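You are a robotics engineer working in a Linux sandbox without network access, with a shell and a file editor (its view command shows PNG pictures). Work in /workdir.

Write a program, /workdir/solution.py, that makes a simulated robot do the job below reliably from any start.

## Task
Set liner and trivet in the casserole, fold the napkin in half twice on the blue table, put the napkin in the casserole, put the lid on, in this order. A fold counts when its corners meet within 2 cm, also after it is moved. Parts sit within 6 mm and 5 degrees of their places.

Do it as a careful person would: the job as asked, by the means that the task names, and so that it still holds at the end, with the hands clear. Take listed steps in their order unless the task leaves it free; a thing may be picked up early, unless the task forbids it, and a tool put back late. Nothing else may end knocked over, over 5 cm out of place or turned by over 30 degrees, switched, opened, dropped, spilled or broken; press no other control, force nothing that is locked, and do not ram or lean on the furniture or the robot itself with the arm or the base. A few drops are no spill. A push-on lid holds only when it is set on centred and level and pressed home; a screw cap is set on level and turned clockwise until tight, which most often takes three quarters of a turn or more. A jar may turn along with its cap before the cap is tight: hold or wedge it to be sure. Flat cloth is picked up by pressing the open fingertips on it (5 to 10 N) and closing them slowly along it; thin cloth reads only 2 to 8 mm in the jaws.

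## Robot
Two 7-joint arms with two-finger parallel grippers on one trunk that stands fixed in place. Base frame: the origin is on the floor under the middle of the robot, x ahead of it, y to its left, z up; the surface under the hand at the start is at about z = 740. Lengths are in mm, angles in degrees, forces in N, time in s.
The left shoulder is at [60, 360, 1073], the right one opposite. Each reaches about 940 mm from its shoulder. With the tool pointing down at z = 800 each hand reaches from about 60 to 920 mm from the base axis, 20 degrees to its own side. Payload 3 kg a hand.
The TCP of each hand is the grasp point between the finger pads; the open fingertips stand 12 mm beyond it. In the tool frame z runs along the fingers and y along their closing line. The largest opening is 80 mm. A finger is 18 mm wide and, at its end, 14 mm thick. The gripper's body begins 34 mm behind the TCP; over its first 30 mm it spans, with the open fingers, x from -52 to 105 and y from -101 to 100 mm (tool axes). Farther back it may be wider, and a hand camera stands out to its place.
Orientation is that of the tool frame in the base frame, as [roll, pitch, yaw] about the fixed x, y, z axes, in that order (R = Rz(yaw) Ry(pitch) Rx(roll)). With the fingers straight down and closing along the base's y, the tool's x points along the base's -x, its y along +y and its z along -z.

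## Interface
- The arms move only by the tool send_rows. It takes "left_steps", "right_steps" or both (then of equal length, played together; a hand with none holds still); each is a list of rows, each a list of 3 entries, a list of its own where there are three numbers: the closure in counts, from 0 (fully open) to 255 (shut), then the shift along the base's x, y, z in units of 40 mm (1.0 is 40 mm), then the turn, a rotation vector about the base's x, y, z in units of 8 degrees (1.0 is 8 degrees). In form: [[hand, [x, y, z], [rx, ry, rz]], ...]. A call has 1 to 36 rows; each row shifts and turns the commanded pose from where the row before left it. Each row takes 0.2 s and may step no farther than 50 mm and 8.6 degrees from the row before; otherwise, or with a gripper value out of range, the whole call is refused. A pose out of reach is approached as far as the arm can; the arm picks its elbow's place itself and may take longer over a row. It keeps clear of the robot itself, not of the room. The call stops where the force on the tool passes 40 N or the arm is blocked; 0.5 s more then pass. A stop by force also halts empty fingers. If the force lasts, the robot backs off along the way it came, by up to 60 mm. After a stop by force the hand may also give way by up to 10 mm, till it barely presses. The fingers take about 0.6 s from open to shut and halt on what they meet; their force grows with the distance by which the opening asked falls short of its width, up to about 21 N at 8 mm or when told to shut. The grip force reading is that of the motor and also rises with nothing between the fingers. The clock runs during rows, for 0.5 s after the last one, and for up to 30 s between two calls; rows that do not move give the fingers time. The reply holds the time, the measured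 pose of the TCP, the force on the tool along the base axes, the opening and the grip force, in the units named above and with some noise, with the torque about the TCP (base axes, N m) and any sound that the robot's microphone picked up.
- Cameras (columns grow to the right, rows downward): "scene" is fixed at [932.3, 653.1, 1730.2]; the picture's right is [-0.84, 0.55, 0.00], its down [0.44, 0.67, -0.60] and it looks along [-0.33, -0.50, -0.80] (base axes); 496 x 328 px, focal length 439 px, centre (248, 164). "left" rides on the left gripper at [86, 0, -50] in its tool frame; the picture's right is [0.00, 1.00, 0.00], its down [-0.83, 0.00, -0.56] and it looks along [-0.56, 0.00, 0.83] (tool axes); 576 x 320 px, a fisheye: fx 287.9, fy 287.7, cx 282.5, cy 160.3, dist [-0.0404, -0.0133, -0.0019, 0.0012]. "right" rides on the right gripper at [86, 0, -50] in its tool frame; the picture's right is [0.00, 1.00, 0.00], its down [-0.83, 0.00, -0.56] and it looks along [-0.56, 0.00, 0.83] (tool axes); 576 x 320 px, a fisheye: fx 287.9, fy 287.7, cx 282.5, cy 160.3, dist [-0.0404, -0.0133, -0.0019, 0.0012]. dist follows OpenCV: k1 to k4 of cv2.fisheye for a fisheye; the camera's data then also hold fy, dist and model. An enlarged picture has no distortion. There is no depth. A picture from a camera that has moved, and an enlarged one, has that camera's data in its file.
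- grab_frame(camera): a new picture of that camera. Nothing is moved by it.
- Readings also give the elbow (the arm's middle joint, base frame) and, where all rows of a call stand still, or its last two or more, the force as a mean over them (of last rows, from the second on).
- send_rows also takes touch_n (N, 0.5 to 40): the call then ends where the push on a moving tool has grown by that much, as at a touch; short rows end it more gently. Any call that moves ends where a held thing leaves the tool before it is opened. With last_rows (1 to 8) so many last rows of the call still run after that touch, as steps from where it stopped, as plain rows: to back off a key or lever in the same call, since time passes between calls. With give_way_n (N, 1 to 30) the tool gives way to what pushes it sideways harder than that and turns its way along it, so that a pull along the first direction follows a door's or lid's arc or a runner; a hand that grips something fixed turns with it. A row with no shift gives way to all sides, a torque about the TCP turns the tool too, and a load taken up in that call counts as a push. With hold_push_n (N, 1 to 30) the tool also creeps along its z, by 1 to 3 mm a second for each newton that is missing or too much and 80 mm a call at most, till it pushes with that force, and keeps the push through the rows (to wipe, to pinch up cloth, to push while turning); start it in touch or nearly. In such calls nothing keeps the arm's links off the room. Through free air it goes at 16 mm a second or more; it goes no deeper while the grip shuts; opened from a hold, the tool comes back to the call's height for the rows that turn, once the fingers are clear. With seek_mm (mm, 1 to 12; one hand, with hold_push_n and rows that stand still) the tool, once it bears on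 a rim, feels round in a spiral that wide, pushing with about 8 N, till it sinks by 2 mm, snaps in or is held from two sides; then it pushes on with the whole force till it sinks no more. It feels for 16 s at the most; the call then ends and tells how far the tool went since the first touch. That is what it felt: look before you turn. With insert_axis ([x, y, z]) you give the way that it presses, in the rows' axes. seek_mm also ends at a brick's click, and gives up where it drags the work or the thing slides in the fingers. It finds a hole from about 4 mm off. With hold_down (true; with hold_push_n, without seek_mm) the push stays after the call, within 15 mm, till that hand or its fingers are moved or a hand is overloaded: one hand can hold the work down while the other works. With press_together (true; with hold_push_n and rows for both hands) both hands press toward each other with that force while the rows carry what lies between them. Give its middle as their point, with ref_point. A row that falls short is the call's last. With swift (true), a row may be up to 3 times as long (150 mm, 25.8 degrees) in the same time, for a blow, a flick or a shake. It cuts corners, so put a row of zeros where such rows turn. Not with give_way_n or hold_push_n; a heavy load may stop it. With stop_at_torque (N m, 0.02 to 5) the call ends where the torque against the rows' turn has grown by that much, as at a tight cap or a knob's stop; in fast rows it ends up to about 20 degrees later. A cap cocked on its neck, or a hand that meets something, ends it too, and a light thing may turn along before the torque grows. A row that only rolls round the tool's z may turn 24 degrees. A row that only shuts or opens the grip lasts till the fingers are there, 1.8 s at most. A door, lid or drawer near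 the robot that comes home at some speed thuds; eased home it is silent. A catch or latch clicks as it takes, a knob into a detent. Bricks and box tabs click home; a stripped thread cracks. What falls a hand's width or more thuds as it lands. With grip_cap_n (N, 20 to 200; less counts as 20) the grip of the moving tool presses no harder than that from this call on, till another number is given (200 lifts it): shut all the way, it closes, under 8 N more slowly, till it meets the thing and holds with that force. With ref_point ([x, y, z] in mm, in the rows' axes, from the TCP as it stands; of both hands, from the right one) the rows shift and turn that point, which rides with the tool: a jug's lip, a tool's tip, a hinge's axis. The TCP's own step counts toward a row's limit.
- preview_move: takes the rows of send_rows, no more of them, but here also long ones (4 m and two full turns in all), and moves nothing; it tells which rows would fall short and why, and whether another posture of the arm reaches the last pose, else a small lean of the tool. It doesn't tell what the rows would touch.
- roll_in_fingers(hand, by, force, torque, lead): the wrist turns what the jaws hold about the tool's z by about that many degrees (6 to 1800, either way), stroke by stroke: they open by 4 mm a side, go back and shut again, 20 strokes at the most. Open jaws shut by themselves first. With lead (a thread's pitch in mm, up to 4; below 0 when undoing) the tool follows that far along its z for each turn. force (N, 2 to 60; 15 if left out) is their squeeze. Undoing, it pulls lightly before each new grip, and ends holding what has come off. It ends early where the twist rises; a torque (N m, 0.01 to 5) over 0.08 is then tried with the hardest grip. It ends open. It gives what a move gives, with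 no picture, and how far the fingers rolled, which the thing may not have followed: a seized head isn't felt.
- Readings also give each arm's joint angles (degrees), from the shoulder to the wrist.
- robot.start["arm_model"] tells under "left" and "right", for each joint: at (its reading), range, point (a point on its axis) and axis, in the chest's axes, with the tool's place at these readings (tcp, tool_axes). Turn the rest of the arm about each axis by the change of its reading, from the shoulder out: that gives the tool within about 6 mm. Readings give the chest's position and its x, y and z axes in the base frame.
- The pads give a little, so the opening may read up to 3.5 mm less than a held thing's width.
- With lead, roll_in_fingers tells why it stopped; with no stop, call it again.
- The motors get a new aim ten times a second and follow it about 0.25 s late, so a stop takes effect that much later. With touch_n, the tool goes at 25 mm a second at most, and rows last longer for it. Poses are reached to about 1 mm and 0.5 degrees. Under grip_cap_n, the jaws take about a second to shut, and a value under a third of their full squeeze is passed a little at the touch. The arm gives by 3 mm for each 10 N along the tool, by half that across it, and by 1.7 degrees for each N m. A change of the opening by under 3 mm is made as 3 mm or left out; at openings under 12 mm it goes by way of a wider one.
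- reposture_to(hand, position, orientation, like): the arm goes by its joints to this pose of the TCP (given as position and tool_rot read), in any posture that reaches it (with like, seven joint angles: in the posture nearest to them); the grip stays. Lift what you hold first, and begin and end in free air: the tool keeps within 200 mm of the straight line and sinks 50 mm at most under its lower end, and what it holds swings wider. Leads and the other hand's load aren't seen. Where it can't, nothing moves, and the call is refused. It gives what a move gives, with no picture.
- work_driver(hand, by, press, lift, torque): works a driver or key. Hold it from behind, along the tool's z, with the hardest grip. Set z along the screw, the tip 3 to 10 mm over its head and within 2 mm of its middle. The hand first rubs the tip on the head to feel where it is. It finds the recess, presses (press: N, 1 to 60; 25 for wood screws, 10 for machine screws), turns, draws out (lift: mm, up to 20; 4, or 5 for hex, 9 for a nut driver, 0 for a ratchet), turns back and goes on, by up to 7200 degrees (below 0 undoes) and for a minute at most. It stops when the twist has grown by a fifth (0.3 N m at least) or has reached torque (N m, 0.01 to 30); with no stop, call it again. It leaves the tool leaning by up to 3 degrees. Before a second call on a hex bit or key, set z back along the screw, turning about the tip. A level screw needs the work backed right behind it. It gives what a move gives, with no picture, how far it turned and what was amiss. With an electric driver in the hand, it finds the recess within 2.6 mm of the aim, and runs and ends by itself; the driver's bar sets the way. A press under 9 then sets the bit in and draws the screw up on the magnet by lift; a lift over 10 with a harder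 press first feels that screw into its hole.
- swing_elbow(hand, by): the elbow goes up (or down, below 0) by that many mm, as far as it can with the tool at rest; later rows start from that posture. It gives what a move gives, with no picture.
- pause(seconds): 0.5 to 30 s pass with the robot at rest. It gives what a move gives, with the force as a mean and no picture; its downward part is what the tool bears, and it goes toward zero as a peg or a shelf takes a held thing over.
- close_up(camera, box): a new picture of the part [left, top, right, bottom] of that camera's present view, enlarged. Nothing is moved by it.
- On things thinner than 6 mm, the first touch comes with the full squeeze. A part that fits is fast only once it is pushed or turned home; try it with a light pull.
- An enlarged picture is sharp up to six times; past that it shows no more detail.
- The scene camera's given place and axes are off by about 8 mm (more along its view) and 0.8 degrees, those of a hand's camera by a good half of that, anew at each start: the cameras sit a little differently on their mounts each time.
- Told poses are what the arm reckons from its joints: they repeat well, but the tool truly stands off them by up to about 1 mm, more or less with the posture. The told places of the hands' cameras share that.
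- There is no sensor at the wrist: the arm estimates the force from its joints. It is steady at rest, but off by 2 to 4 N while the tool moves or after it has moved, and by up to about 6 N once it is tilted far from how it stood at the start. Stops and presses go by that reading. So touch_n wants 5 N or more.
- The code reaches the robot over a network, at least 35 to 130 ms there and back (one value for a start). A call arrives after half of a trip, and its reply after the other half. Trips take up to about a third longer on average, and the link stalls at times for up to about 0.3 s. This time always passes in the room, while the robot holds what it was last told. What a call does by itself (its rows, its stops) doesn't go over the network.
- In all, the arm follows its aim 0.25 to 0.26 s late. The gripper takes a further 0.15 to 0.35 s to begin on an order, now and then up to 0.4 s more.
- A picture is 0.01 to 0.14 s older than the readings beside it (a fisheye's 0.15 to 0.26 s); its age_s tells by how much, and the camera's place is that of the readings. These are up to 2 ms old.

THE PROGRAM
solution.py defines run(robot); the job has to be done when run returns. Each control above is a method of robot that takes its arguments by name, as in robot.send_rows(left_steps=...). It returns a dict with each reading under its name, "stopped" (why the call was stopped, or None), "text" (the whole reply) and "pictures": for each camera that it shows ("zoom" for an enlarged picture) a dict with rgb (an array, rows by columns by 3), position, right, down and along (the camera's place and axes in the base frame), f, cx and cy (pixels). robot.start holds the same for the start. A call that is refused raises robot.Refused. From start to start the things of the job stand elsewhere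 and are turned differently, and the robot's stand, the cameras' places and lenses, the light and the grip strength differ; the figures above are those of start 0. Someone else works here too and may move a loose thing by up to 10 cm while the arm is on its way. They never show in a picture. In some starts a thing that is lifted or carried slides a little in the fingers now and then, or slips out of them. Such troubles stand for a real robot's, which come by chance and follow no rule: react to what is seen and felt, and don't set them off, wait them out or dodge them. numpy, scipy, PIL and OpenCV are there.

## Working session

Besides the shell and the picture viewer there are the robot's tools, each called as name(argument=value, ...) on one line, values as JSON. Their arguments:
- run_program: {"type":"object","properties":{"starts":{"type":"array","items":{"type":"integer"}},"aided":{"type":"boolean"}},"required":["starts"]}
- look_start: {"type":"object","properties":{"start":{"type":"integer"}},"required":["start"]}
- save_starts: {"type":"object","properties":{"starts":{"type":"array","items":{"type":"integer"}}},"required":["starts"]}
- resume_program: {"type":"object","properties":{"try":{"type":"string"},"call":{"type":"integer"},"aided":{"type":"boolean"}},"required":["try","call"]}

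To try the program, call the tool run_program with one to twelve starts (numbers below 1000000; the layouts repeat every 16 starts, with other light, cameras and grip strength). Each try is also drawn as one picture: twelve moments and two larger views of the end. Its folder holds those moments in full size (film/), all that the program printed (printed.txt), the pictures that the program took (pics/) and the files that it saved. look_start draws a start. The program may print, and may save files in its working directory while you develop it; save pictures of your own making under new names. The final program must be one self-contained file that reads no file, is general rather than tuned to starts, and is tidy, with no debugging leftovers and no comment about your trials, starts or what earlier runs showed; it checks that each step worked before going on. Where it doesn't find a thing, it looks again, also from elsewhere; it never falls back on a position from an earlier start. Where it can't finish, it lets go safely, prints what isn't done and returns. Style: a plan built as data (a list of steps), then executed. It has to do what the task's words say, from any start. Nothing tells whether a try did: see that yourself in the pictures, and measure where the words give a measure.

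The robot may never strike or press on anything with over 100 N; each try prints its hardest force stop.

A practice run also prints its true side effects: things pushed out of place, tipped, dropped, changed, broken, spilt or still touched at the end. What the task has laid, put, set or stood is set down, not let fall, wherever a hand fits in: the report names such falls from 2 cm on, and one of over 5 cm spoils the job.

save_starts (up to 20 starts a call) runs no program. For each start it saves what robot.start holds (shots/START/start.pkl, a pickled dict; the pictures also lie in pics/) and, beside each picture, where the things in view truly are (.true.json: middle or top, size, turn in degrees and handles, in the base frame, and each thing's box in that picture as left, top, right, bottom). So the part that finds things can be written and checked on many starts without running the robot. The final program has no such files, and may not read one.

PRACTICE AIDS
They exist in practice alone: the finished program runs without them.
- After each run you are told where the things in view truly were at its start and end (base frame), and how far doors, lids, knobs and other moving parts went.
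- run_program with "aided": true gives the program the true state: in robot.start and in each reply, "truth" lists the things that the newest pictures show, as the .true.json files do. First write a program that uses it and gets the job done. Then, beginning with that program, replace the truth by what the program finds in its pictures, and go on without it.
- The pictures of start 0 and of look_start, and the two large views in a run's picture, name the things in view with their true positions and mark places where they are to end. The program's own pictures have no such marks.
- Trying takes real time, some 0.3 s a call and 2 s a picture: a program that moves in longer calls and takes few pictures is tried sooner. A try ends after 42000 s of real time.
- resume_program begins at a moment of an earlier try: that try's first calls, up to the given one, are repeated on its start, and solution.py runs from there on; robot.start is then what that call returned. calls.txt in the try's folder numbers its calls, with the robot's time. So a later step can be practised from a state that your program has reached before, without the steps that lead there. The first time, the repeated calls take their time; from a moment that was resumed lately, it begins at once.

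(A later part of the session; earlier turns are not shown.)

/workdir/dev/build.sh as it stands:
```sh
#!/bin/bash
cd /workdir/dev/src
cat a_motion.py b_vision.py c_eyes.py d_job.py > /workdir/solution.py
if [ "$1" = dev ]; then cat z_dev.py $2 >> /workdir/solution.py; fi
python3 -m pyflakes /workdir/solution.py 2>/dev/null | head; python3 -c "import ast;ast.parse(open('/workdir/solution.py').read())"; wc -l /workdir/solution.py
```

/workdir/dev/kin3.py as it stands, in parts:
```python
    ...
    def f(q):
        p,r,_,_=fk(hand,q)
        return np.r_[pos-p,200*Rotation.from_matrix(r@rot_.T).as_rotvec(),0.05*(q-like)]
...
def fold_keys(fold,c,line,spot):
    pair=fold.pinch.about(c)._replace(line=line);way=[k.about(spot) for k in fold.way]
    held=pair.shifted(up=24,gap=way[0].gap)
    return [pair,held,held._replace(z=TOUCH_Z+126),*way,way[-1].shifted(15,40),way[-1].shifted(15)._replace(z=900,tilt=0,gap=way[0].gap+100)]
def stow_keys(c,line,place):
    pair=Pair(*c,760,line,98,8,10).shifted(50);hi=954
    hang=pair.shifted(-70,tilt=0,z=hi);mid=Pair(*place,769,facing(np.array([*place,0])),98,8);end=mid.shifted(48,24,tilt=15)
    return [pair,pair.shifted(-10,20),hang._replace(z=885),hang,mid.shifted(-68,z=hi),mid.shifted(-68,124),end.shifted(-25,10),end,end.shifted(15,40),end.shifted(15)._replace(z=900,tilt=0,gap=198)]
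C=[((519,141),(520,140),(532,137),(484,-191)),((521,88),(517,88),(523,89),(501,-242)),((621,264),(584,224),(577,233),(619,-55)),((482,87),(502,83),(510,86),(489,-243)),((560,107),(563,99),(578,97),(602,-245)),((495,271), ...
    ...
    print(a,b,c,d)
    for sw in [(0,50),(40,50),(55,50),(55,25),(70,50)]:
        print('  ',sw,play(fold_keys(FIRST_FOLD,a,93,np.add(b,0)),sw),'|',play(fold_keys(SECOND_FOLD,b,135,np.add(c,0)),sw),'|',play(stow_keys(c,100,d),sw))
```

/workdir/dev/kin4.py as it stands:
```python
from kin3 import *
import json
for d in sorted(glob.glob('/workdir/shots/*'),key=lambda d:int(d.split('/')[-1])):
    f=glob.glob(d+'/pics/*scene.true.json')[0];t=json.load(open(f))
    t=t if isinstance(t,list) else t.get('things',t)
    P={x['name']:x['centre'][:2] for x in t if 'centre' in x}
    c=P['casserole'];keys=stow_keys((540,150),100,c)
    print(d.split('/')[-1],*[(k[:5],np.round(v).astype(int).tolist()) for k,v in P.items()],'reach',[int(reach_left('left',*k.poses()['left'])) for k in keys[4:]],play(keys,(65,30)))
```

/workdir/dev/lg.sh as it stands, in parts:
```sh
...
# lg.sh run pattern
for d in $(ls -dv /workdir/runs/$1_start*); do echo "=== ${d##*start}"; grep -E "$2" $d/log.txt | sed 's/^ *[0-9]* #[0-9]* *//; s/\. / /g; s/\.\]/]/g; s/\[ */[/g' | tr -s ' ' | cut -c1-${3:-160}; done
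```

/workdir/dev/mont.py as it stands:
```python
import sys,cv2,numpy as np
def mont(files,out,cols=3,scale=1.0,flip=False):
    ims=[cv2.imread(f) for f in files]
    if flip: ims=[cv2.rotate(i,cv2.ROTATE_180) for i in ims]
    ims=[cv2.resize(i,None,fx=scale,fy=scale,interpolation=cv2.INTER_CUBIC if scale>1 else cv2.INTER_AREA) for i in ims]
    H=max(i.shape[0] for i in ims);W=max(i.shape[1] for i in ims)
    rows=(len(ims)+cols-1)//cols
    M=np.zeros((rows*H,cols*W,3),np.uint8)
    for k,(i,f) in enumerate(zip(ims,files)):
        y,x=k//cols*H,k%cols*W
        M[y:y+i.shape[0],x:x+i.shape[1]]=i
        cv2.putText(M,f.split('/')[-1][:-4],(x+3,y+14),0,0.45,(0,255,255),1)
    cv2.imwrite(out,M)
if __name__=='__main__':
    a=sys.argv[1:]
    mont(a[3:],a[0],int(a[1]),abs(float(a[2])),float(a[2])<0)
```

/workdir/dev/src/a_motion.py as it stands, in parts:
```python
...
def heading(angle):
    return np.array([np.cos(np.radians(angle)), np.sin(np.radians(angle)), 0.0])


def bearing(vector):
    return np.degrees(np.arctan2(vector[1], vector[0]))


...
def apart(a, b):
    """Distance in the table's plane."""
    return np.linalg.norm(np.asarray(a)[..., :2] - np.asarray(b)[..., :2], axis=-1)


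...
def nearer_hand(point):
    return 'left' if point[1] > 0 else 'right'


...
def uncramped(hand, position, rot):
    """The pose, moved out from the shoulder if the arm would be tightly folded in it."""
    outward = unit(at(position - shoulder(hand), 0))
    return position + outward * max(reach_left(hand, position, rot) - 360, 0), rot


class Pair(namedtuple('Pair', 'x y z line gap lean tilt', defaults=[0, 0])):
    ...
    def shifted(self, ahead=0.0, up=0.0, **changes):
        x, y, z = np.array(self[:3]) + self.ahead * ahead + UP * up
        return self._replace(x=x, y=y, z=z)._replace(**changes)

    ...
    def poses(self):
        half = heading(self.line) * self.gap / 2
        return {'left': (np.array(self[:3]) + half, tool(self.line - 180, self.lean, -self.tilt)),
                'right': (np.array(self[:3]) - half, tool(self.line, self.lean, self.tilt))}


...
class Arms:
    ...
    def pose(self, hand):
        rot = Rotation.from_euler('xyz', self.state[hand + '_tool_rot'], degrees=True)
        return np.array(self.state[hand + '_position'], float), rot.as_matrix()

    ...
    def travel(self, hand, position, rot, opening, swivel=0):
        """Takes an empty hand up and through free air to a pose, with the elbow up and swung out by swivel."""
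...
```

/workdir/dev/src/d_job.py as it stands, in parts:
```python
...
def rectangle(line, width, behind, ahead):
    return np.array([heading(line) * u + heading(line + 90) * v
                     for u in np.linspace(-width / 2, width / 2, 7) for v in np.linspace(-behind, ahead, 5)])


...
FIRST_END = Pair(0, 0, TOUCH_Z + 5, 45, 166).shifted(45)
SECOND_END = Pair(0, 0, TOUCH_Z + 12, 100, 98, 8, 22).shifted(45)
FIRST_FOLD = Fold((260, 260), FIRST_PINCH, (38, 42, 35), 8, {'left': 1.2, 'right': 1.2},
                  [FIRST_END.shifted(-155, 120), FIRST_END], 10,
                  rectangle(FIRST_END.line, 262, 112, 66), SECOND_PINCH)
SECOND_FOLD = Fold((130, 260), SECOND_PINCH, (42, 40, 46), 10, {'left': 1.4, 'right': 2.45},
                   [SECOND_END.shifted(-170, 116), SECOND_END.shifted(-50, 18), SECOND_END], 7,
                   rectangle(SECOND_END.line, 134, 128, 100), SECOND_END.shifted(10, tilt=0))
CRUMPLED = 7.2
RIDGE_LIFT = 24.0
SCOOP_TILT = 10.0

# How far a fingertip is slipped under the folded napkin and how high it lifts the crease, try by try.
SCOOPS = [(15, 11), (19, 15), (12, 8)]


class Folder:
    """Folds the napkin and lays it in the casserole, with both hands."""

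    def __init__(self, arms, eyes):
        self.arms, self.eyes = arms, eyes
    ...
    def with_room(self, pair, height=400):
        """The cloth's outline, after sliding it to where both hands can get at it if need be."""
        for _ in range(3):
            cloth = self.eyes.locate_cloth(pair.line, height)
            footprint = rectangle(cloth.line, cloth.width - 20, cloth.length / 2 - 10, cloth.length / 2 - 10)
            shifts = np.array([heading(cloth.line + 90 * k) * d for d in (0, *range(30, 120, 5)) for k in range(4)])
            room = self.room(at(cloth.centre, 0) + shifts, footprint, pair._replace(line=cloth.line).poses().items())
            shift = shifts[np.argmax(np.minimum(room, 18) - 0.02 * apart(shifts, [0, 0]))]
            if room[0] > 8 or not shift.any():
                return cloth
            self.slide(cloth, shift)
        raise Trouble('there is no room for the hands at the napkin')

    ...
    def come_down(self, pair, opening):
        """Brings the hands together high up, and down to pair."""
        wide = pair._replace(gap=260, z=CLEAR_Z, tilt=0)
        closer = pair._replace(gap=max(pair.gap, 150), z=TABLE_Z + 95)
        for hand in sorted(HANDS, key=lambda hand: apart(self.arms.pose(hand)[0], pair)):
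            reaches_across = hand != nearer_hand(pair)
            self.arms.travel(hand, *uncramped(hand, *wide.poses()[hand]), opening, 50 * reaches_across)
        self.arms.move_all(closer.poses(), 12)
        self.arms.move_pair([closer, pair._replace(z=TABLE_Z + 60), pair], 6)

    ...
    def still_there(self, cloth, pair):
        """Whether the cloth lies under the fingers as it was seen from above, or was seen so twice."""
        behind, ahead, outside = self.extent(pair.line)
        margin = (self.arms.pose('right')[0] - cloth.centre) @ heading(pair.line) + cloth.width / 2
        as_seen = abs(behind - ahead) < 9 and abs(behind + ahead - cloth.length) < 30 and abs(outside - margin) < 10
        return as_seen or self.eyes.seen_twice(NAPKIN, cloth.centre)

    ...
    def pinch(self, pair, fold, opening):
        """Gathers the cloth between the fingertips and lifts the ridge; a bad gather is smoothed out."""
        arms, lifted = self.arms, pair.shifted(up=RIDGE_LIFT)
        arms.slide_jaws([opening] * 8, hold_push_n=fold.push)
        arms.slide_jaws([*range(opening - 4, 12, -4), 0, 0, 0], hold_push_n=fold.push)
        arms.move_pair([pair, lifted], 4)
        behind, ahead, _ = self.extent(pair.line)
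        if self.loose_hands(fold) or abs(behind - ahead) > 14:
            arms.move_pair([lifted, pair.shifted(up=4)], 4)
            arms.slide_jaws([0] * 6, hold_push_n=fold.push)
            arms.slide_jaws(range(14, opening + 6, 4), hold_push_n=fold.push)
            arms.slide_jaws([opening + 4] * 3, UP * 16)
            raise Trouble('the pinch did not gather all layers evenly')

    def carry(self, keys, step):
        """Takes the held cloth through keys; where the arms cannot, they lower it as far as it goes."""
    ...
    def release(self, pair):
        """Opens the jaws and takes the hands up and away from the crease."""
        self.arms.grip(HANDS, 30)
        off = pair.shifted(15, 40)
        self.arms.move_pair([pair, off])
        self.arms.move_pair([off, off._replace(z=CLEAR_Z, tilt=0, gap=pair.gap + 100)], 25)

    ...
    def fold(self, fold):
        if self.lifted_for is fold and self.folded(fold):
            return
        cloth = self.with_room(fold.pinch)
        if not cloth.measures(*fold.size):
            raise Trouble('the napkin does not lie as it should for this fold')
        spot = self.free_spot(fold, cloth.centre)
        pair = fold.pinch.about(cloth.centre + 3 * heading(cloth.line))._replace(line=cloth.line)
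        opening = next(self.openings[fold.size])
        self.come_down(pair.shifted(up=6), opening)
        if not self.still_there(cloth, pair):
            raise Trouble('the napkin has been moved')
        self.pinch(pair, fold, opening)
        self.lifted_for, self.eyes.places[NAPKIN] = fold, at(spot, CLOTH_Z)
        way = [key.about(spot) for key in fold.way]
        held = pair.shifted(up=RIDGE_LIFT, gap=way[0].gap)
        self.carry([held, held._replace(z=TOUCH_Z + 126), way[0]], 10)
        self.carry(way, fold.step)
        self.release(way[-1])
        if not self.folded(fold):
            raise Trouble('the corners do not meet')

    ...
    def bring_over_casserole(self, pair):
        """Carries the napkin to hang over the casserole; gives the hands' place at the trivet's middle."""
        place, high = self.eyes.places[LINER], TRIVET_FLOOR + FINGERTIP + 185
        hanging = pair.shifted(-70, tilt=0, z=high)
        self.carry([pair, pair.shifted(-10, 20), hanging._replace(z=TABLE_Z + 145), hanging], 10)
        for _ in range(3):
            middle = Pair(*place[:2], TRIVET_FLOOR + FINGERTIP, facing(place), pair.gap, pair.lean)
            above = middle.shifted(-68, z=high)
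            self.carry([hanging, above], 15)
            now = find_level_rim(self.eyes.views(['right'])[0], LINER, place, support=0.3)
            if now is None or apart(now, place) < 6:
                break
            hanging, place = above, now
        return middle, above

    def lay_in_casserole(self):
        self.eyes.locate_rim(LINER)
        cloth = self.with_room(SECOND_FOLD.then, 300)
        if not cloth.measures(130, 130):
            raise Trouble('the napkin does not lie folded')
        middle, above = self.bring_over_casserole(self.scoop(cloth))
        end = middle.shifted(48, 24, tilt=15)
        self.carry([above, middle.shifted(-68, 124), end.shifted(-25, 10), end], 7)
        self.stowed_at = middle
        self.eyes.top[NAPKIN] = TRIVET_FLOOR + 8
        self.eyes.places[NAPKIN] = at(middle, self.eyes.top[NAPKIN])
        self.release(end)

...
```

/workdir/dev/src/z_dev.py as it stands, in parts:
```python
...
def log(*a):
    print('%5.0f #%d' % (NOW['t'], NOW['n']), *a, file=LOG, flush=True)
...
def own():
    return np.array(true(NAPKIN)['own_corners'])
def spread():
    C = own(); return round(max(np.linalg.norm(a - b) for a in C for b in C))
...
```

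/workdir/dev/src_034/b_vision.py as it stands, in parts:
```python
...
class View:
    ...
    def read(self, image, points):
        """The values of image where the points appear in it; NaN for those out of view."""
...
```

```bash
cd /workdir/dev; python3 fs.py 035 | cut -c1-420; python3 fs.py 037 | grep -v '^   V' | cut -c1-330; cat src/y_pinch.py src/y_re.py; grep -l "has been moved" /workdir/runs/03*/printed.txt | wc -l; grep -h "has been moved" /workdir/runs/0[23]*/printed.txt | sort | uniq -c
```

```text
100: e-63,-57 l4,2 [111,112,8] w[2.5,2.5] d[19,17,19,20] r[2.5,2.5] 125x128 S22[[1,7],[-9,20],[0,4]] | sc[2.8,3.2] r[2.8,3.2] 120x129 S19[[4,0],[-8,15],[-6,13]]
101: e-62,-56 l-1,-3 [109,110,9] w[2.5,3.9] d[20,22,21,21] r[2.5,3.8] 126x127 S8[[3,1],[-2,7],[-1,0]] | sc[2.5,3.6] r[2.4,3.4] 124x124 S5[[1,1],[-1,5],[0,0]]
102: e-61,-58 l1,-2 [109,110,12] w[2,2.8] d[21,19,21,19] r[2,2.8] 127x129 S11[[4,5],[-1,10],[-1,0]] | sc[2,3.5] r[2,3.5] 126x126 S9[[4,2],[0,5],[-1,-3]]
103: e-60,-55 l-1,-3 [108,110,14] w[2,2.7] d[20,20,22,18] r[2,2.7] 123x126 S13[[2,6],[-4,12],[-1,1]] | sc[3.4,3.6] r[3.4,3.6] 119x120 S38[[-5,31],[-9,37],[1,1]]
104: e-60,-56 l-1,0 [110,110,10] w[4.2,2.8] d[20,18,21,19] r[4.2,2.5] 128x128 S12[[0,6],[-6,10],[-2,0]] | sc[2.5,3.9] r[2.2,3.9] 126x124 S16[[4,2],[0,3],[5,9]]
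105: e-59,-56 l0,-1 [110,110,10] w[4.5,3.8] d[20,21,21,21] r[4.5,3.8] 128x127 S8[[1,3],[-4,6],[-2,0]] | sc[2.5,4] r[2.5,4] 126x124 S5[[2,2],[-1,2],[-1,0]]
106: e-59,-56 l0,-1 [107,110,14] w[4.5,2.7] d[20,21,20,21] r[4.5,2.7] 127x129 S13[[4,8],[-3,12],[-3,0]] | sc[2.4,4.2] !! !! !! !! !! !! !!
107: e-60,-57 l0,-2 [108,110,11] w[2.5,2.9] d[21,21,21,20] r[2.5,2.9] 127x129 S12[[4,3],[-3,11],[-2,0]] | sc[2.5,3.2] r[2.5,2.9] 127x126 S11[[6,4],[0,9],[0,1]]
108: e-61,-58 l1,-1 [118,114,14] w[2.6,1.9] d[8,12,21,20] !! e-67,-53 l-7,-10 [113,114,12] w[5.1,1.9] d[6,20,18,29] !! e-69,-46 l-7,-15 [101,118,10] w[2.6,9.6] d[21,19,25,17] !! e-68,-48 l-7,-14 [98,118,12] w[2.6,2.9] d[23,18,30,18] !! e-66,-50 l-2,-12 [110,120,11] w[2.6,1.9] d[14,12,13,13] !! e-68,-53 l-7,-9 [99,105,12] w[2.6,2.9] d[25,28,29,30] r[2.6,2.9] !! 125x125 S34[[34,7],[12,8],[0,0]] | sc[2.6,2.6] r[2.6,2.6]
109: e-61,-56 l0,-2 [110,112,8] w[2.1,2.4] d[19,21,20,21] !! e-65,-58 l-1,-2 [109,108,10] w[2.1,2.8] d[19,20,21,23] r[2.1,2.8] 127x129 S13[[8,1],[1,12],[-2,1]] !! | sc[2.1,2.8] r[2.1,2.4] 126x126 S13[[1,2],[-1,12],[0,0]]
110: e-60,-56 l-2,-2 [110,110,8] w[2.6,2.9] d[19,21,20,21] r[2.6,2.7] 128x128 S37[[2,4],[-4,36],[-2,0]] !! !! !! !! !! !! !!
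111: e-60,-54 l-1,-1 [108,110,11] w[4,2.5] d[20,20,21,21] r[4,2.5] 127x128 S10[[5,3],[-2,10],[-2,2]] | sc[2.2,3.6] r[2.2,3.6] 124x125 S11[[3,3],[-4,11],[0,1]]
112: e-60,-54 l-1,-3 [110,112,12] w[2.2,2.9] d[21,20,21,19] r[2.2,2.9] 128x128 S11[[2,4],[-5,9],[-2,0]] | sc[2.5,3.6] 
113: e-60,-57 l0,-1 [110,112,12] w[2.3,2.6] d[21,18,21,18] r[2.3,2.6] 127x128 S10[[4,4],[-3,10],[-2,1]] | sc[2.6,4] 
114: e-60,-54 l-1,-3 [110,112,8] w[4.7,2.2] d[19,17,18,21] !! e-66,-56 l-5,-5 [106,111,12] w[4.7,2.2] d[14,19,25,29] !! e-64,-50 l-1,-9 [98,110,-4] w[4,2.5] d[28,20,27,30] r[3.7,2.5] 133x121 S36[[31,-16],[6,5],[-1,-1]] | sc[2.5,2.5] 
115: e-60,-57 l-2,-3 [110,109,10] w[2.7,3] d[19,21,20,20] r[2.7,2.7] 127x128 S11[[4,3],[-2,11],[-4,1]] | sc[2.7,3.4] 
116: e-60,-54 l-1,-1 [108,107,13] w[2,3.1] d[20,23,21,24] r[2.3,2.7] 126x129 S12[[4,4],[-4,10],[-2,1]] | sc[2,3.5] 
119: e-61,-55 l-1,-3 [110,112,12] w[2.3,2.6] d[19,21,21,20] r[2.1,2.6] 128x128 S11[[7,5],[-1,11],[-2,0]] | sc[2.3,3.6] 
120: e-61,-57 l-2,-2 [106,108,12] w[2.2,2.7] d[20,21,23,22] r[2,2.7] 126x128 S12[[6,2],[-1,11],[-2,0]] | sc[2.2,2.7] 
122: e-60,-56 l-2,-2 [111,111,9] w[2.5,2.5] d[19,21,21,20] r[2.2,2.5] 126x128 S11[[5,4],[-3,11],[-2,1]] | sc[2.2,3.4] 
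124: e-60,-56 l-1,-3 [110,112,12] w[2.2,2.6] d[19,21,21,19] r[2.2,2.6] 128x129 S11[[5,5],[-2,11],[-2,1]] | sc[2.2,3.6] 
125: e-59,-58 l1,0 [108,112,12] w[2.2,2.6] d[21,19,21,20] r[2.2,2.6] 127x128 S15[[3,3],[-6,13],[-5,2]] r[2.2,2.2] !! 128x130 S13[[7,2],[0,12],[-2,4]] | sc[2,3.2] 
126:
127: e-60,-55 l-1,-2 [109,111,11] w[2.3,2.6] d[20,20,21,19] r[2.3,2.6] 127x127 S15[[4,8],[-4,14],[-2,-1]] | sc[2.6,3.9] 
def pinch(f, pair, fold):
    arms = f.arms
    rng = np.random.default_rng(int(abs(arms.robot.start['left_position'][0] * 1000 + arms.robot.start['right_position'][1] * 10)) + SEED + fold.size[0])
    V = (V1, V2)[fold is SECOND_FOLD]; w, stop, clear, push, off = V[rng.integers(len(V))]
    centre = np.array(pair[:3]); pair = pair.about(heading(pair.line) * off)
    f.come_down(pair.shifted(up=6), w)
    b = f.ends(pair.line); C0 = own(); e = heading(pair.line + 90)
    def drawn():
        d = ((C0 - own()) @ e * np.sign((C0 - centre) @ e)).round().astype(int); return d[[0, 1, 3, 2]].tolist()
    arms.slide_jaws([w] * 8, hold_push_n=push)
    if stop == 0:
        arms.slide_jaws([*np.arange(w - 4, 12, -4), 0, 0, 0], hold_push_n=push)
    else:
        arms.slide_jaws([*np.linspace(w, stop, (w - stop) // 4 + 1)[1:], stop, stop], hold_push_n=push)
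        arms.slide_jaws([stop] * 2, UP * (clear + 0.3 * push)); arms.slide_jaws([0] * 4)
    v = (b - f.ends(pair.line)).ravel().round().astype(int).tolist(); d1, w1 = drawn(), f.widths().tolist()
    arms.slide_jaws([0] * 4, UP * (16 - (stop > 0) * (clear + 2)))
    log('TRIAL', repr(dict(n=int(fold is SECOND_FOLD) + 1, V=(w, stop, clear, push, off), v=v, d1=d1, w1=w1, w2=f.widths().tolist(), own=((C0 - centre) @ np.array([heading(pair.line), e]).T).round().astype(int).tolist())))
Folder.pinch = pinch
SEED = 0
V1 = [(38, 0, 0, 8, 0), (50, 18, 3, 8, 0)]
V2 = [(48, 13, 2, 8, 3), (50, 18, 2, 8, 3), (52, 18, 4, 8, 3), (54, 22, 4, 8, 3)]
VARS = [(44, 10), (47, 10), (40, 15), (22, 10)]
STARTS = [0, 1, 2, 3, 4, 5, 6, 7, 10, 11, 13, 15]
N = [0]
_fold = Folder.fold
def fold_(f, fold):
    if fold.size[0] == 260:
        end = FIRST_END.shifted(up=7, tilt=22); fold = fold._replace(way=[end.shifted(-155, 120), end])
    else:
        k = int(abs(f.arms.robot.start['left_position'][0] * 10 + f.arms.robot.start['right_position'][1] * 10)) + N[0]; N[0] += 1
        w, push = VARS[k % len(VARS)]; log(' variant', w, push)
        fold = fold._replace(opening=w, push=push)
    _fold(f, fold)
Folder.fold = fold_
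PLAN[6] = PLAN[6]._replace(tries=4)
14
     11 fold the napkin in half again: the napkin has been moved
      6 fold the napkin in half: the napkin has been moved
      2 put the lid on: the lid has been moved
     12 set the liner in the casserole: the liner has been moved
     10 set the trivet in the liner: the trivet has been moved
```

```bash
cd /workdir/dev; for r in 028 029 030 031 032 033 034 036; do echo "-- $r"; python3 fs.py $r 2>/dev/null | grep -v '^   V' | sed -E 's/ e-?[0-9]+,-?[0-9]+ l-?[0-9]+,-?[0-9]+//g; s/ \[[0-9,-]+\] w/ w/g; s/ r\[[0-9.,]+\]//g' | cut -c1-260; done; cat src/x_res.py
```

```text
-- 028
4:
5:
6:
9:
10:
-- 029
0: !! !! !! !! !! !! !! !!
1: !! !! !! !! !! !! !! !!
2: !! !! !! !! !! !! !! !!
3: !! !! !! !! !! !! !! !!
6: !! !! 127x128 S16[[3,4],[-4,16],[-1,2]] | sc[2.3,4.3] 125x125 S15[[5,3],[1,14],[-2,2]]
7: 128x129 S15[[4,1],[-3,14],[-3,1]] | sc[2.3,3.4] 125x127 S14[[4,1],[-5,13],[-6,6]]
8: !! 126x126 S36[[32,-16],[8,3],[2,-6]] !! !! !! !! !!
9:
11: 128x128 S14[[3,9],[-3,13],[-1,0]] | sc[2.8,4] 126x126 S10[[2,5],[-2,8],[0,-1]]
12: !! 126x128 S13[[3,3],[-5,12],[-2,0]] | sc[2.2,3.1] 126x126 S12[[4,7],[-1,12],[0,0]]
13: 126x128 S15[[5,1],[-5,13],[-4,1]] | sc[2.6,3.3] !! !! !! !! !!
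15: 128x126 S17[[2,12],[-5,15],[-3,0]] !! !! !! !! !!
-- 030
0:
1:
2:
3:
8:
9:
10:
11:
12:
13:
14:
15:
-- 031
0: 132x127 S46[[-23,29],[-29,36],[-29,25]] | sc[2.6,2.4] 130x125 S43[[-22,28],[-26,33],[-25,22]]
1: 129x129 S27[[-8,20],[-13,24],[-17,15]] !! 131x130 S26[[-10,17],[-15,21],[-17,15]] !! 131x128 S27[[-10,19],[-16,22],[-20,16]] | sc[2.3,3.1] 124x126 S25[[-9,21],[-11,22],[-14,16]]
2: 117x132 S23[[5,7],[-8,21],[-13,17]] | sc[2.4,2.7] 117x129 S20[[3,8],[-4,19],[-13,14]]
3: 125x124 S58[[-7,-3],[-49,25],[-47,18]] | sc[3.7,2.2] 133x120 S79[[1,21],[-58,36],[-65,40]]
8: 132x125 S43[[27,-18],[-5,12],[-5,3]] !! 133x126 S43[[28,-20],[-3,10],[-2,0]] | sc[2.6,2.4] 125x126 S60[[47,35],[-6,16],[-1,1]]
9: 126x127 S14[[2,3],[-8,12],[-1,2]] | sc[2.4,3] 125x124 S29[[3,0],[-2,30],[2,6]]
10: 132x123 S68[[49,13],[-5,9],[-19,19]] | sc[2.6,2.2] 130x124 S64[[48,27],[5,23],[-15,17]]
11: 124x125 S17[[6,3],[2,13],[-10,6]] | sc[3.2,3.2] 118x122 S27[[-5,5],[-17,21],[-14,13]]
12: 122x122 S31[[24,19],[-1,19],[-2,8]] | sc[2.8,3.6] 118x121 S30[[26,15],[-3,17],[-3,8]]
13: 118x132 S26[[17,4],[-1,23],[-8,12]] !! | sc[2.9,2.2] 120x131 S29[[6,1],[-8,27],[-7,11]]
14: 192x89 S174[[-106,74],[-158,-2],[-174,-5]] !! !! !! !! !! !! !! !!
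15: 131x123 S70[[-6,52],[-54,32],[-63,31]] !! 135x121 S64[[-4,56],[-52,36],[-58,23]] !! 132x121 S63[[0,59],[-50,37],[-52,26]] !! 132x118 S66[[2,62],[-51,38],[-54,27]] !! 131x116 S66[[3,60],[-52,42],[-52,29]] | sc[2.7,1.7] 128x113 S90[[17,88],[-46,70],[-46,25]]
-- 032
8:
9:
12:
14:
24:
25:
28:
30:
40:
41:
44:
46:
-- 033
0: 
1: 
2: 
3: 
4: 
5:
6: 
7: 
10: 
11: 
13: 
15: 
-- 034
0: 
1: 
2: 
3: 
4: 
6: 
7: 
8: 
9: 
10: 
11:
15: 
-- 036
14:

def hang(arms, tag=''):
    arms.robot.grab_frame(camera='right')
    l, r = arms.pose('left')[0], arms.pose('right')[0]; m = (l + r) / 2; line = bearing(l - r)
    C = own() - m
    print(tag, 'z %.0f' % (m[2] - 752), 'v', (C @ heading(line + 90)).round().astype(int).tolist(), 'h', (own()[:, 2] - 740).astype(int).tolist(), 'u', (C @ heading(line)).round().astype(int).tolist())
def run(robot):
    arms = Arms(Spy(robot)); arms.closure = dict.fromkeys(HANDS, 255)
    m = (arms.pose('left')[0] + arms.pose('right')[0]) / 2
    spot = np.round((m - np.array(SECOND_FOLD.way[0][:3])) / 5) * 5
    way = [k.about(spot) for k in SECOND_FOLD.way]
    print(spot, m, way[0])
    arms.move_pair(way, 7); hang(arms, 'as before')
    top = way[0]
    arms.move_pair([way[-1], way[-1].shifted(-10, 20), way[-1].shifted(-70, z=top.z), top], 10); hang(arms, 'up again')
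    for k in range(3):
        arms.move_pair(way, 7); hang(arms, 'again')
        arms.move_pair([way[-1], way[-1].shifted(-10, 20), way[-1].shifted(-70, z=top.z), top], 10); hang(arms, 'up again')
```

```bash
cd /workdir/dev; for s in 113 115 116 120 122 127; do echo "== $s"; sed -n '/in half again/,/== relay/p' /workdir/runs/037_start$s/log.txt | grep hang | sed 's/.*hang//' | tr -d ' ' | sed 's/u\[.*//' | tr '\n' ' '; echo; grep 'hang top' /workdir/runs/037_start$s/log.txt | sed 's/.*hang top//' | tr -d ' ' | sed 's/u\[.*//' | tr '\n' ' '; echo; done; ls /workdir/runs/035_start103/ /workdir/runs/035_start103/film
```

```text
== 113
z129v[0,5,10,-11]h[9,9,13,13] z130v[-15,3,6,-20]h[12,13,15,19] z106v[-32,-19,-10,-43]h[1,1,1,1] z81v[-60,-53,-50,-81]h[1,0,1,1] z57v[-94,-85,-76,-96]h[1,1,1,4] z32v[-113,-104,-97,-114]h[1,1,1,4] z14v[-120,-117,-110,-119]h[1,1,1,6] 
z157v[5,7,7,-3]h[40,39,40,43] z158v[1,2,6,-4]h[43,39,36,60] z158v[3,6,16,-7]h[37,33,42,58] z157v[0,2,11,-14]h[36,33,41,67] z158v[-1,1,11,-18]h[34,32,44,68] z158v[4,6,15,-15]h[32,33,44,68] 
== 115
z128v[1,5,9,-5]h[9,9,14,13] z130v[-9,-2,4,-20]h[13,14,17,19] z105v[-33,-28,-14,-34]h[1,1,1,1] z81v[-62,-57,-44,-64]h[3,1,1,5] z56v[-92,-87,-75,-94]h[3,1,1,5] z32v[-115,-108,-100,-114]h[4,2,1,5] z15v[-120,-117,-109,-118]h[4,2,1,5] 
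z158v[-10,-7,7,-10]h[42,41,44,44] z158v[-13,-10,-3,-16]h[41,42,47,45] z158v[-17,-13,-3,-19]h[39,41,46,44] z158v[-10,-8,-4,-11]h[41,42,48,43] z158v[-2,0,5,-3]h[38,39,40,41] z158v[-10,-9,-1,-11]h[38,38,40,42] 
== 116
z128v[-10,-3,1,-17]h[13,13,15,18] z130v[-15,-5,2,-18]h[15,15,17,22] z106v[-29,-24,-12,-28]h[1,1,1,1] z81v[-60,-54,-43,-59]h[4,1,1,5] z56v[-91,-85,-74,-89]h[4,2,1,5] z32v[-111,-105,-97,-109]h[4,2,1,5] z14v[-120,-115,-109,-117]h[4,2,1,5] 
z157v[-6,-3,0,-8]h[39,40,41,43] z158v[-11,-9,-4,-13]h[39,39,40,43] z158v[-8,-5,0,-7]h[39,40,42,43] z158v[-6,-1,3,-7]h[37,37,40,40] z158v[-12,-5,2,-13]h[39,39,40,44] z158v[-3,-1,3,-4]h[40,40,44,43] 
== 120
z128v[-5,-1,3,-14]h[12,12,16,16] z129v[-17,-3,-1,-21]h[14,15,17,21] z106v[-28,-21,-5,-29]h[1,1,1,1] z81v[-60,-54,-38,-62]h[1,1,1,3] z56v[-89,-83,-68,-92]h[2,1,1,4] z32v[-113,-107,-98,-113]h[4,2,1,5] z14v[-120,-117,-108,-118]h[4,2,1,5] 
z158v[-6,-3,1,-7]h[38,38,41,41] z157v[-14,-7,-3,-17]h[40,40,40,44] z158v[-10,-8,-4,-11]h[39,40,42,43] z158v[-7,-4,0,-8]h[38,39,41,41] z158v[-12,-8,-4,-16]h[40,39,41,45] z158v[-2,0,3,-4]h[38,39,41,41] 
== 122
z128v[-3,7,11,-11]h[9,10,14,12] z130v[-14,5,9,-21]h[14,14,17,18] z105v[-32,-15,-9,-36]h[1,1,1,1] z81v[-67,-59,-47,-74]h[1,1,1,1] z57v[-94,-87,-75,-101]h[1,1,1,1] z32v[-110,-102,-93,-114]h[1,1,1,3] z14v[-120,-117,-109,-120]h[2,1,1,4] 
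z158v[1,3,4,-3]h[40,39,40,44] z158v[9,10,10,-1]h[41,39,42,42] z158v[6,6,8,-3]h[45,47,47,45] z158v[-5,-3,-2,-12]h[44,43,45,46] z157v[2,3,5,-5]h[41,39,41,42] z157v[0,1,2,-7]h[41,42,44,42] 
== 127
z128v[-5,12,17,-12]h[11,12,17,15] z130v[-21,4,8,-26]h[15,13,18,19] z105v[-32,-22,-11,-33]h[1,1,1,1] z81v[-63,-53,-43,-64]h[1,1,1,2] z56v[-93,-83,-74,-94]h[3,1,1,5] z32v[-109,-100,-92,-110]h[3,1,1,5] z14v[-117,-108,-103,-117]h[3,2,1,5] 
z158v[-6,-3,1,-8]h[43,46,49,43] z158v[-13,-10,-3,-13]h[43,45,48,43] z158v[-15,-12,-6,-15]h[43,43,46,46] z158v[-14,-9,-2,-15]h[41,41,42,43] z158v[-7,-4,0,-8]h[41,41,45,44] z157v[-9,-6,-2,-9]h[39,39,40,44] 
/workdir/runs/035_start103/:
calls.txt
film
film.png
log.txt
pics
printed.txt
solution.py

/workdir/runs/035_start103/film:
00_0s.png
01_26s.png
02_48s.png
03_75s.png
04_101s.png
05_129s.png
06_158s.png
07_198s.png
08_248s.png
09_314s.png
10_389s.png
11_469s.png
```

```bash
cd /workdir/runs/035_start103; ls pics | tail -12; python3 /workdir/dev/mont.py /workdir/dev/m.png 2 1.3 $(ls pics/*.png | tail -9 | head -4)
```

```text
265_right.json
265_right.png
270_left.json
270_left.png
275_left.json
275_left.png
284_right.json
284_right.png
287_right.json
287_right.png
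299_right.json
299_right.png
```

View /workdir/dev/m.png

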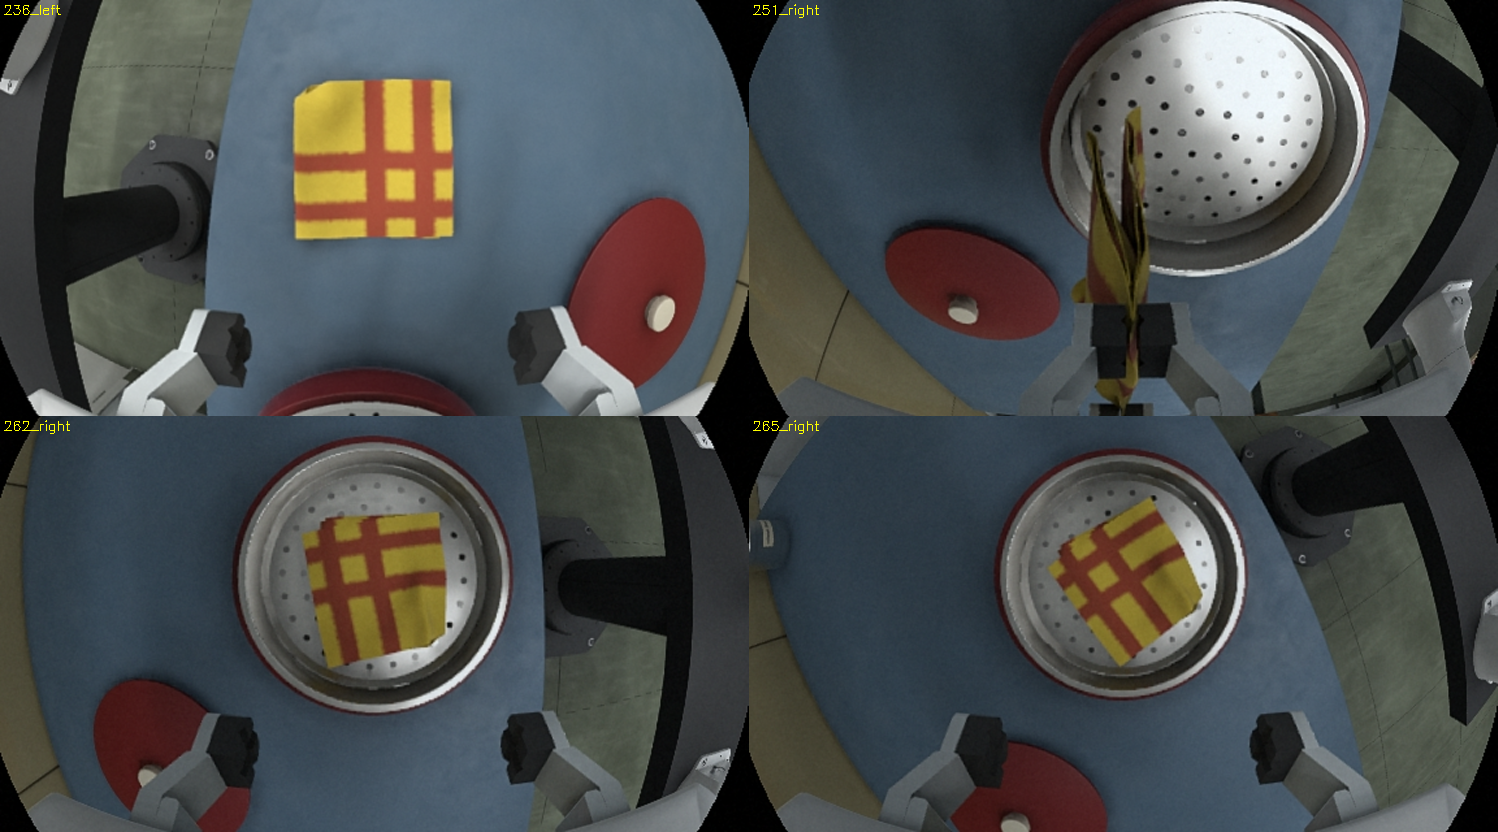

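```bash
cd /workdir/dev; cp -r src src_038; python3 - <<'E'
import re
p='src/d_job.py';s=open(p).read()
def rep(a,b):
    global s
    assert s.count(a)==1,a
    s=s.replace(a,b)
rep("""            reaches_across = hand != nearer_hand(pair)
            self.arms.travel(hand, *uncramped(hand, *wide.poses()[hand]), opening, 50 * reaches_across)
""","""            self.arms.travel(hand, *uncramped(hand, *wide.poses()[hand]), opening, SWIVEL[hand])
""")
rep("""CRUMPLED = 7.2
""","""CRUMPLED = 7.2

# The half that comes to lie underneath loses a little length, so the pinch is off the middle by this much.
UNDER_BIAS = 4.0

# The elbows are swung out while the hands work side by side, which keeps the wrists apart.
SWIVEL = {'left': 65, 'right': 30}
""")
rep("[FIRST_END.shifted(-155, 120), FIRST_END]","[FIRST_END.shifted(-162, 126), FIRST_END]")
rep("rectangle(FIRST_END.line, 262, 112, 66)","rectangle(FIRST_END.line, 262, 116, 66)")
rep("[SECOND_END.shifted(-170, 116), SECOND_END.shifted(-50, 18), SECOND_END], 7","[SECOND_END.shifted(*key) for key in ((-192, 118), (-102, 84), (-32, 18), (0, 0))], 7")
rep("rectangle(SECOND_END.line, 134, 128, 100)","rectangle(SECOND_END.line, 134, 136, 100)")
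rep("(42, 40, 46)","(41, 44, 38)")
rep("abs(behind - ahead) < 9 and","abs(ahead - behind - 2 * UNDER_BIAS) < 9 and")
rep("abs(behind - ahead) > 14","abs(ahead - behind - 2 * UNDER_BIAS) > 14")
rep("._replace(line=cloth.line)\n        opening","._replace(line=cloth.line).shifted(-UNDER_BIAS)\n        opening")
rep("TOUCH_Z + 126","TOUCH_Z + 132")
rep("""        end = middle.shifted(48, 24, tilt=15)
        self.carry([above, middle.shifted(-68, 124), end.shifted(-25, 10), end], 7)
""","""        way = [middle.shifted(ahead, up, tilt=tilt) for ahead, up, tilt in OVER_THE_RIM]
        self.carry([above, *way], 7)
""")
rep("self.release(end)","self.release(way[-1])")
rep("""SCOOPS = [(15, 11), (19, 15), (12, 8)]
""","""SCOOPS = [(15, 11), (19, 15), (12, 8)]

# The hands' way into the casserole, as (ahead, up, tilt) from the trivet's middle. The hem is let
# down behind the casserole and drawn in over its rim, so that all layers trail and none turns under.
OVER_THE_RIM = [(-146, 178, 24), (-146, 128, 24), (-90, 126, 22), (-55, 102, 18), (-25, 68, 15),
                (0, 47, 15), (23, 34, 15), (48, 24, 15)]
""")
rep("above = middle.shifted(-68, z=high)","above = middle.shifted(-68, z=high, tilt=10)")
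open(p,'w').write(s)
p='kin3.py';s=open(p).read()
rep("mid.shifted(-68,z=hi),mid.shifted(-68,124),end.shifted(-25,10),end,","mid.shifted(-68,z=hi,tilt=10),*[mid.shifted(a,u,tilt=t) for a,u,t in OVER_THE_RIM],")
rep("TOUCH_Z+126","TOUCH_Z+132")
rep("[(0,50),(40,50),(55,50),(55,25),(70,50)]","[(65,30)]")
open(p,'w').write(s)
E
python3 kin4.py | sed 's/ (.*)//'; python3 kin3.py
cat > src/y_rim.py <<'E'

def hang(f, tag):
    f.arms.robot.grab_frame(camera='right')
    l, r = f.arms.pose('left')[0], f.arms.pose('right')[0]; m = (l + r) / 2; line = bearing(l - r)
    C = own() - m
    log(' hang', tag, 'S', spread(), 'z %.0f' % (m[2] - 752), 'v', (C @ heading(line + 90)).round().astype(int).tolist(), 'h', (own()[:, 2] - 740).astype(int).tolist(), 'u', (C @ heading(line)).round().astype(int).tolist())
_bring = Folder.bring_over_casserole
def bring(f, pair):
    middle, above = _bring(f, pair)
    way = [middle.shifted(a, u, tilt=t) for a, u, t in OVER_THE_RIM]
    hang(f, 'top')
    for k in range(4):
        keys = [above, *way]
        if k == 0:
            for a, b in zip(keys, keys[1:]): f.carry([a, b], 7); hang(f, 'way')
        else:
            f.carry(keys, 7); hang(f, 'laid')
        f.carry([way[-1], way[-1].shifted(-10, 20), above._replace(z=900), above], 10)
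    hang(f, 'top')
    return middle, above
Folder.bring_over_casserole = bring
E
./build.sh dev y_rim.py
```

```text
0 reach [142, 113, 113, 157, 176, 191, 209, 225, 242, 262, 254]  48 k12 l7  l7   lim  10 k15 r4 low 888
1 reach [59, 28, 28, 73, 94, 110, 129, 146, 165, 184, 171]  48 k14 l7  l7   lim  13 k15 r4 low 888
2 reach [135, 106, 106, 150, 170, 185, 202, 219, 236, 255, 248]  48 k12 l7  l7   lim   9 k15 r4 low 888
3 reach [116, 86, 86, 131, 150, 165, 183, 200, 217, 236, 228]  48 k11 l7  l7   lim   5 k15 r4 low 888
4 reach [109, 80, 79, 124, 143, 159, 177, 193, 211, 230, 221]  48 k11 l7  l7   lim   5 k15 r4 low 888
5 reach [60, 30, 29, 75, 95, 111, 130, 147, 166, 184, 172]  48 k9 l7  l7   lim   5 k15 r4 low 888
6 reach [62, 31, 31, 77, 97, 114, 133, 150, 170, 189, 174]  48 k14 l7  l7   lim  23 k15 r4 low 888
7 reach [99, 68, 68, 114, 135, 151, 170, 187, 207, 226, 211]  48 k14 l7  l7   lim  24 k0 l4 low 888
8 reach [66, 35, 35, 80, 100, 116, 135, 152, 171, 190, 178]  48 k9 l7  l7   lim   4 k15 r4 low 888
9 reach [83, 53, 53, 98, 118, 134, 153, 170, 189, 208, 195]  48 k14 l7  l7   lim  17 k15 r4 low 888
10 reach [43, 12, 12, 58, 78, 94, 113, 131, 150, 169, 155]  48 k14 l7  l7   lim  12 k15 r4 low 888
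11 reach [104, 74, 74, 118, 138, 154, 172, 189, 207, 226, 216]  48 k8 l7  l7   lim   9 k15 r4 low 888
12 reach [143, 113, 113, 158, 179, 194, 213, 229, 248, 268, 256]  48 k14 l7  l7   lim  24 k0 l4 low 888
13 reach [137, 107, 107, 152, 172, 187, 205, 222, 240, 259, 249]  48 k14 l7  l7   lim  20 k15 r4 low 888
14 reach [166, 136, 136, 181, 201, 217, 235, 251, 269, 289, 279]  48 k14 l7  l7   lim  24 k0 l4 low 888
15 reach [153, 124, 124, 168, 187, 202, 219, 235, 253, 272, 265]  48 k12 l7  l7   lim  12 k15 r4 low 888
(519, 141) (520, 140) (532, 137) (484, -191)
   (65, 30)  49 k4 hub l7   lim  34 k0 l4 low 913 |  48 k8 l7  l7   lim  20 k0 l4 low 879 |  48 k11 l7  l7   lim   5 k15 r4 low 888
(521, 88) (517, 88) (523, 89) (501, -242)
   (65, 30)  54 k4 hub l7   lim  37 k0 l4 low 913 |  48 k8 l7  l7   lim  23 k0 l4 low 882 |  48 k9 l7  l7   lim   5 k15 r4 low 889
(621, 264) (584, 224) (577, 233) (619, -55)
   (65, 30)  24 k4 hub l7   lim  26 k1 r2 low 913 |  48 k3 l7  l7   lim  21 k4 r2 low 869 |  48 k14 l7  l7   lim  29 k0 l4 low 887
(482, 87) (502, 83) (510, 86) (489, -243)
   (65, 30)  59 k4 hub l7   lim  31 k0 l4 low 913 |  48 k8 l7  l7   lim  21 k0 l4 low 884 |  48 k9 l7  l7   lim   4 k15 r4 low 889
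(560, 107) (563, 99) (578, 97) (602, -245)
   (65, 30)  42 k4 hub l7   lim  36 k4 l2 low 913 |  48 k8 l7  l7   lim  30 k7 r6 low 876 |  39 k7 handl7   lim -49 k14 l4 low 778
(495, 271) (498, 265) (520, 260) (560, -60)
   (65, 30)  33 k6 hub l7   lim  28 k3 l4 low 913 |  48 k7 l7  l7   lim  13 k0 l4 low 872 |  48 k14 l7  l7   lim  19 k0 l4 low 887
(478, 236) (503, 228) (511, 222) (541, -109)
   (65, 30)  40 k4 hub l7   lim  25 k0 l4 low 913 |  48 k7 l7  l7   lim  14 k0 l4 low 876 |  48 k14 l7  l7   lim  17 k0 l4 low 887
(542, 291) (533, 259) (525, 273) (520, -45)
   (65, 30)  29 k4 hub l7   lim  35 k1 r2 low 913 |  48 k7 l7  l7   lim  16 k9 l4 low 870 |  48 k13 l7  l7   lim  20 k0 l4 low 887
1289 /workdir/solution.py
```

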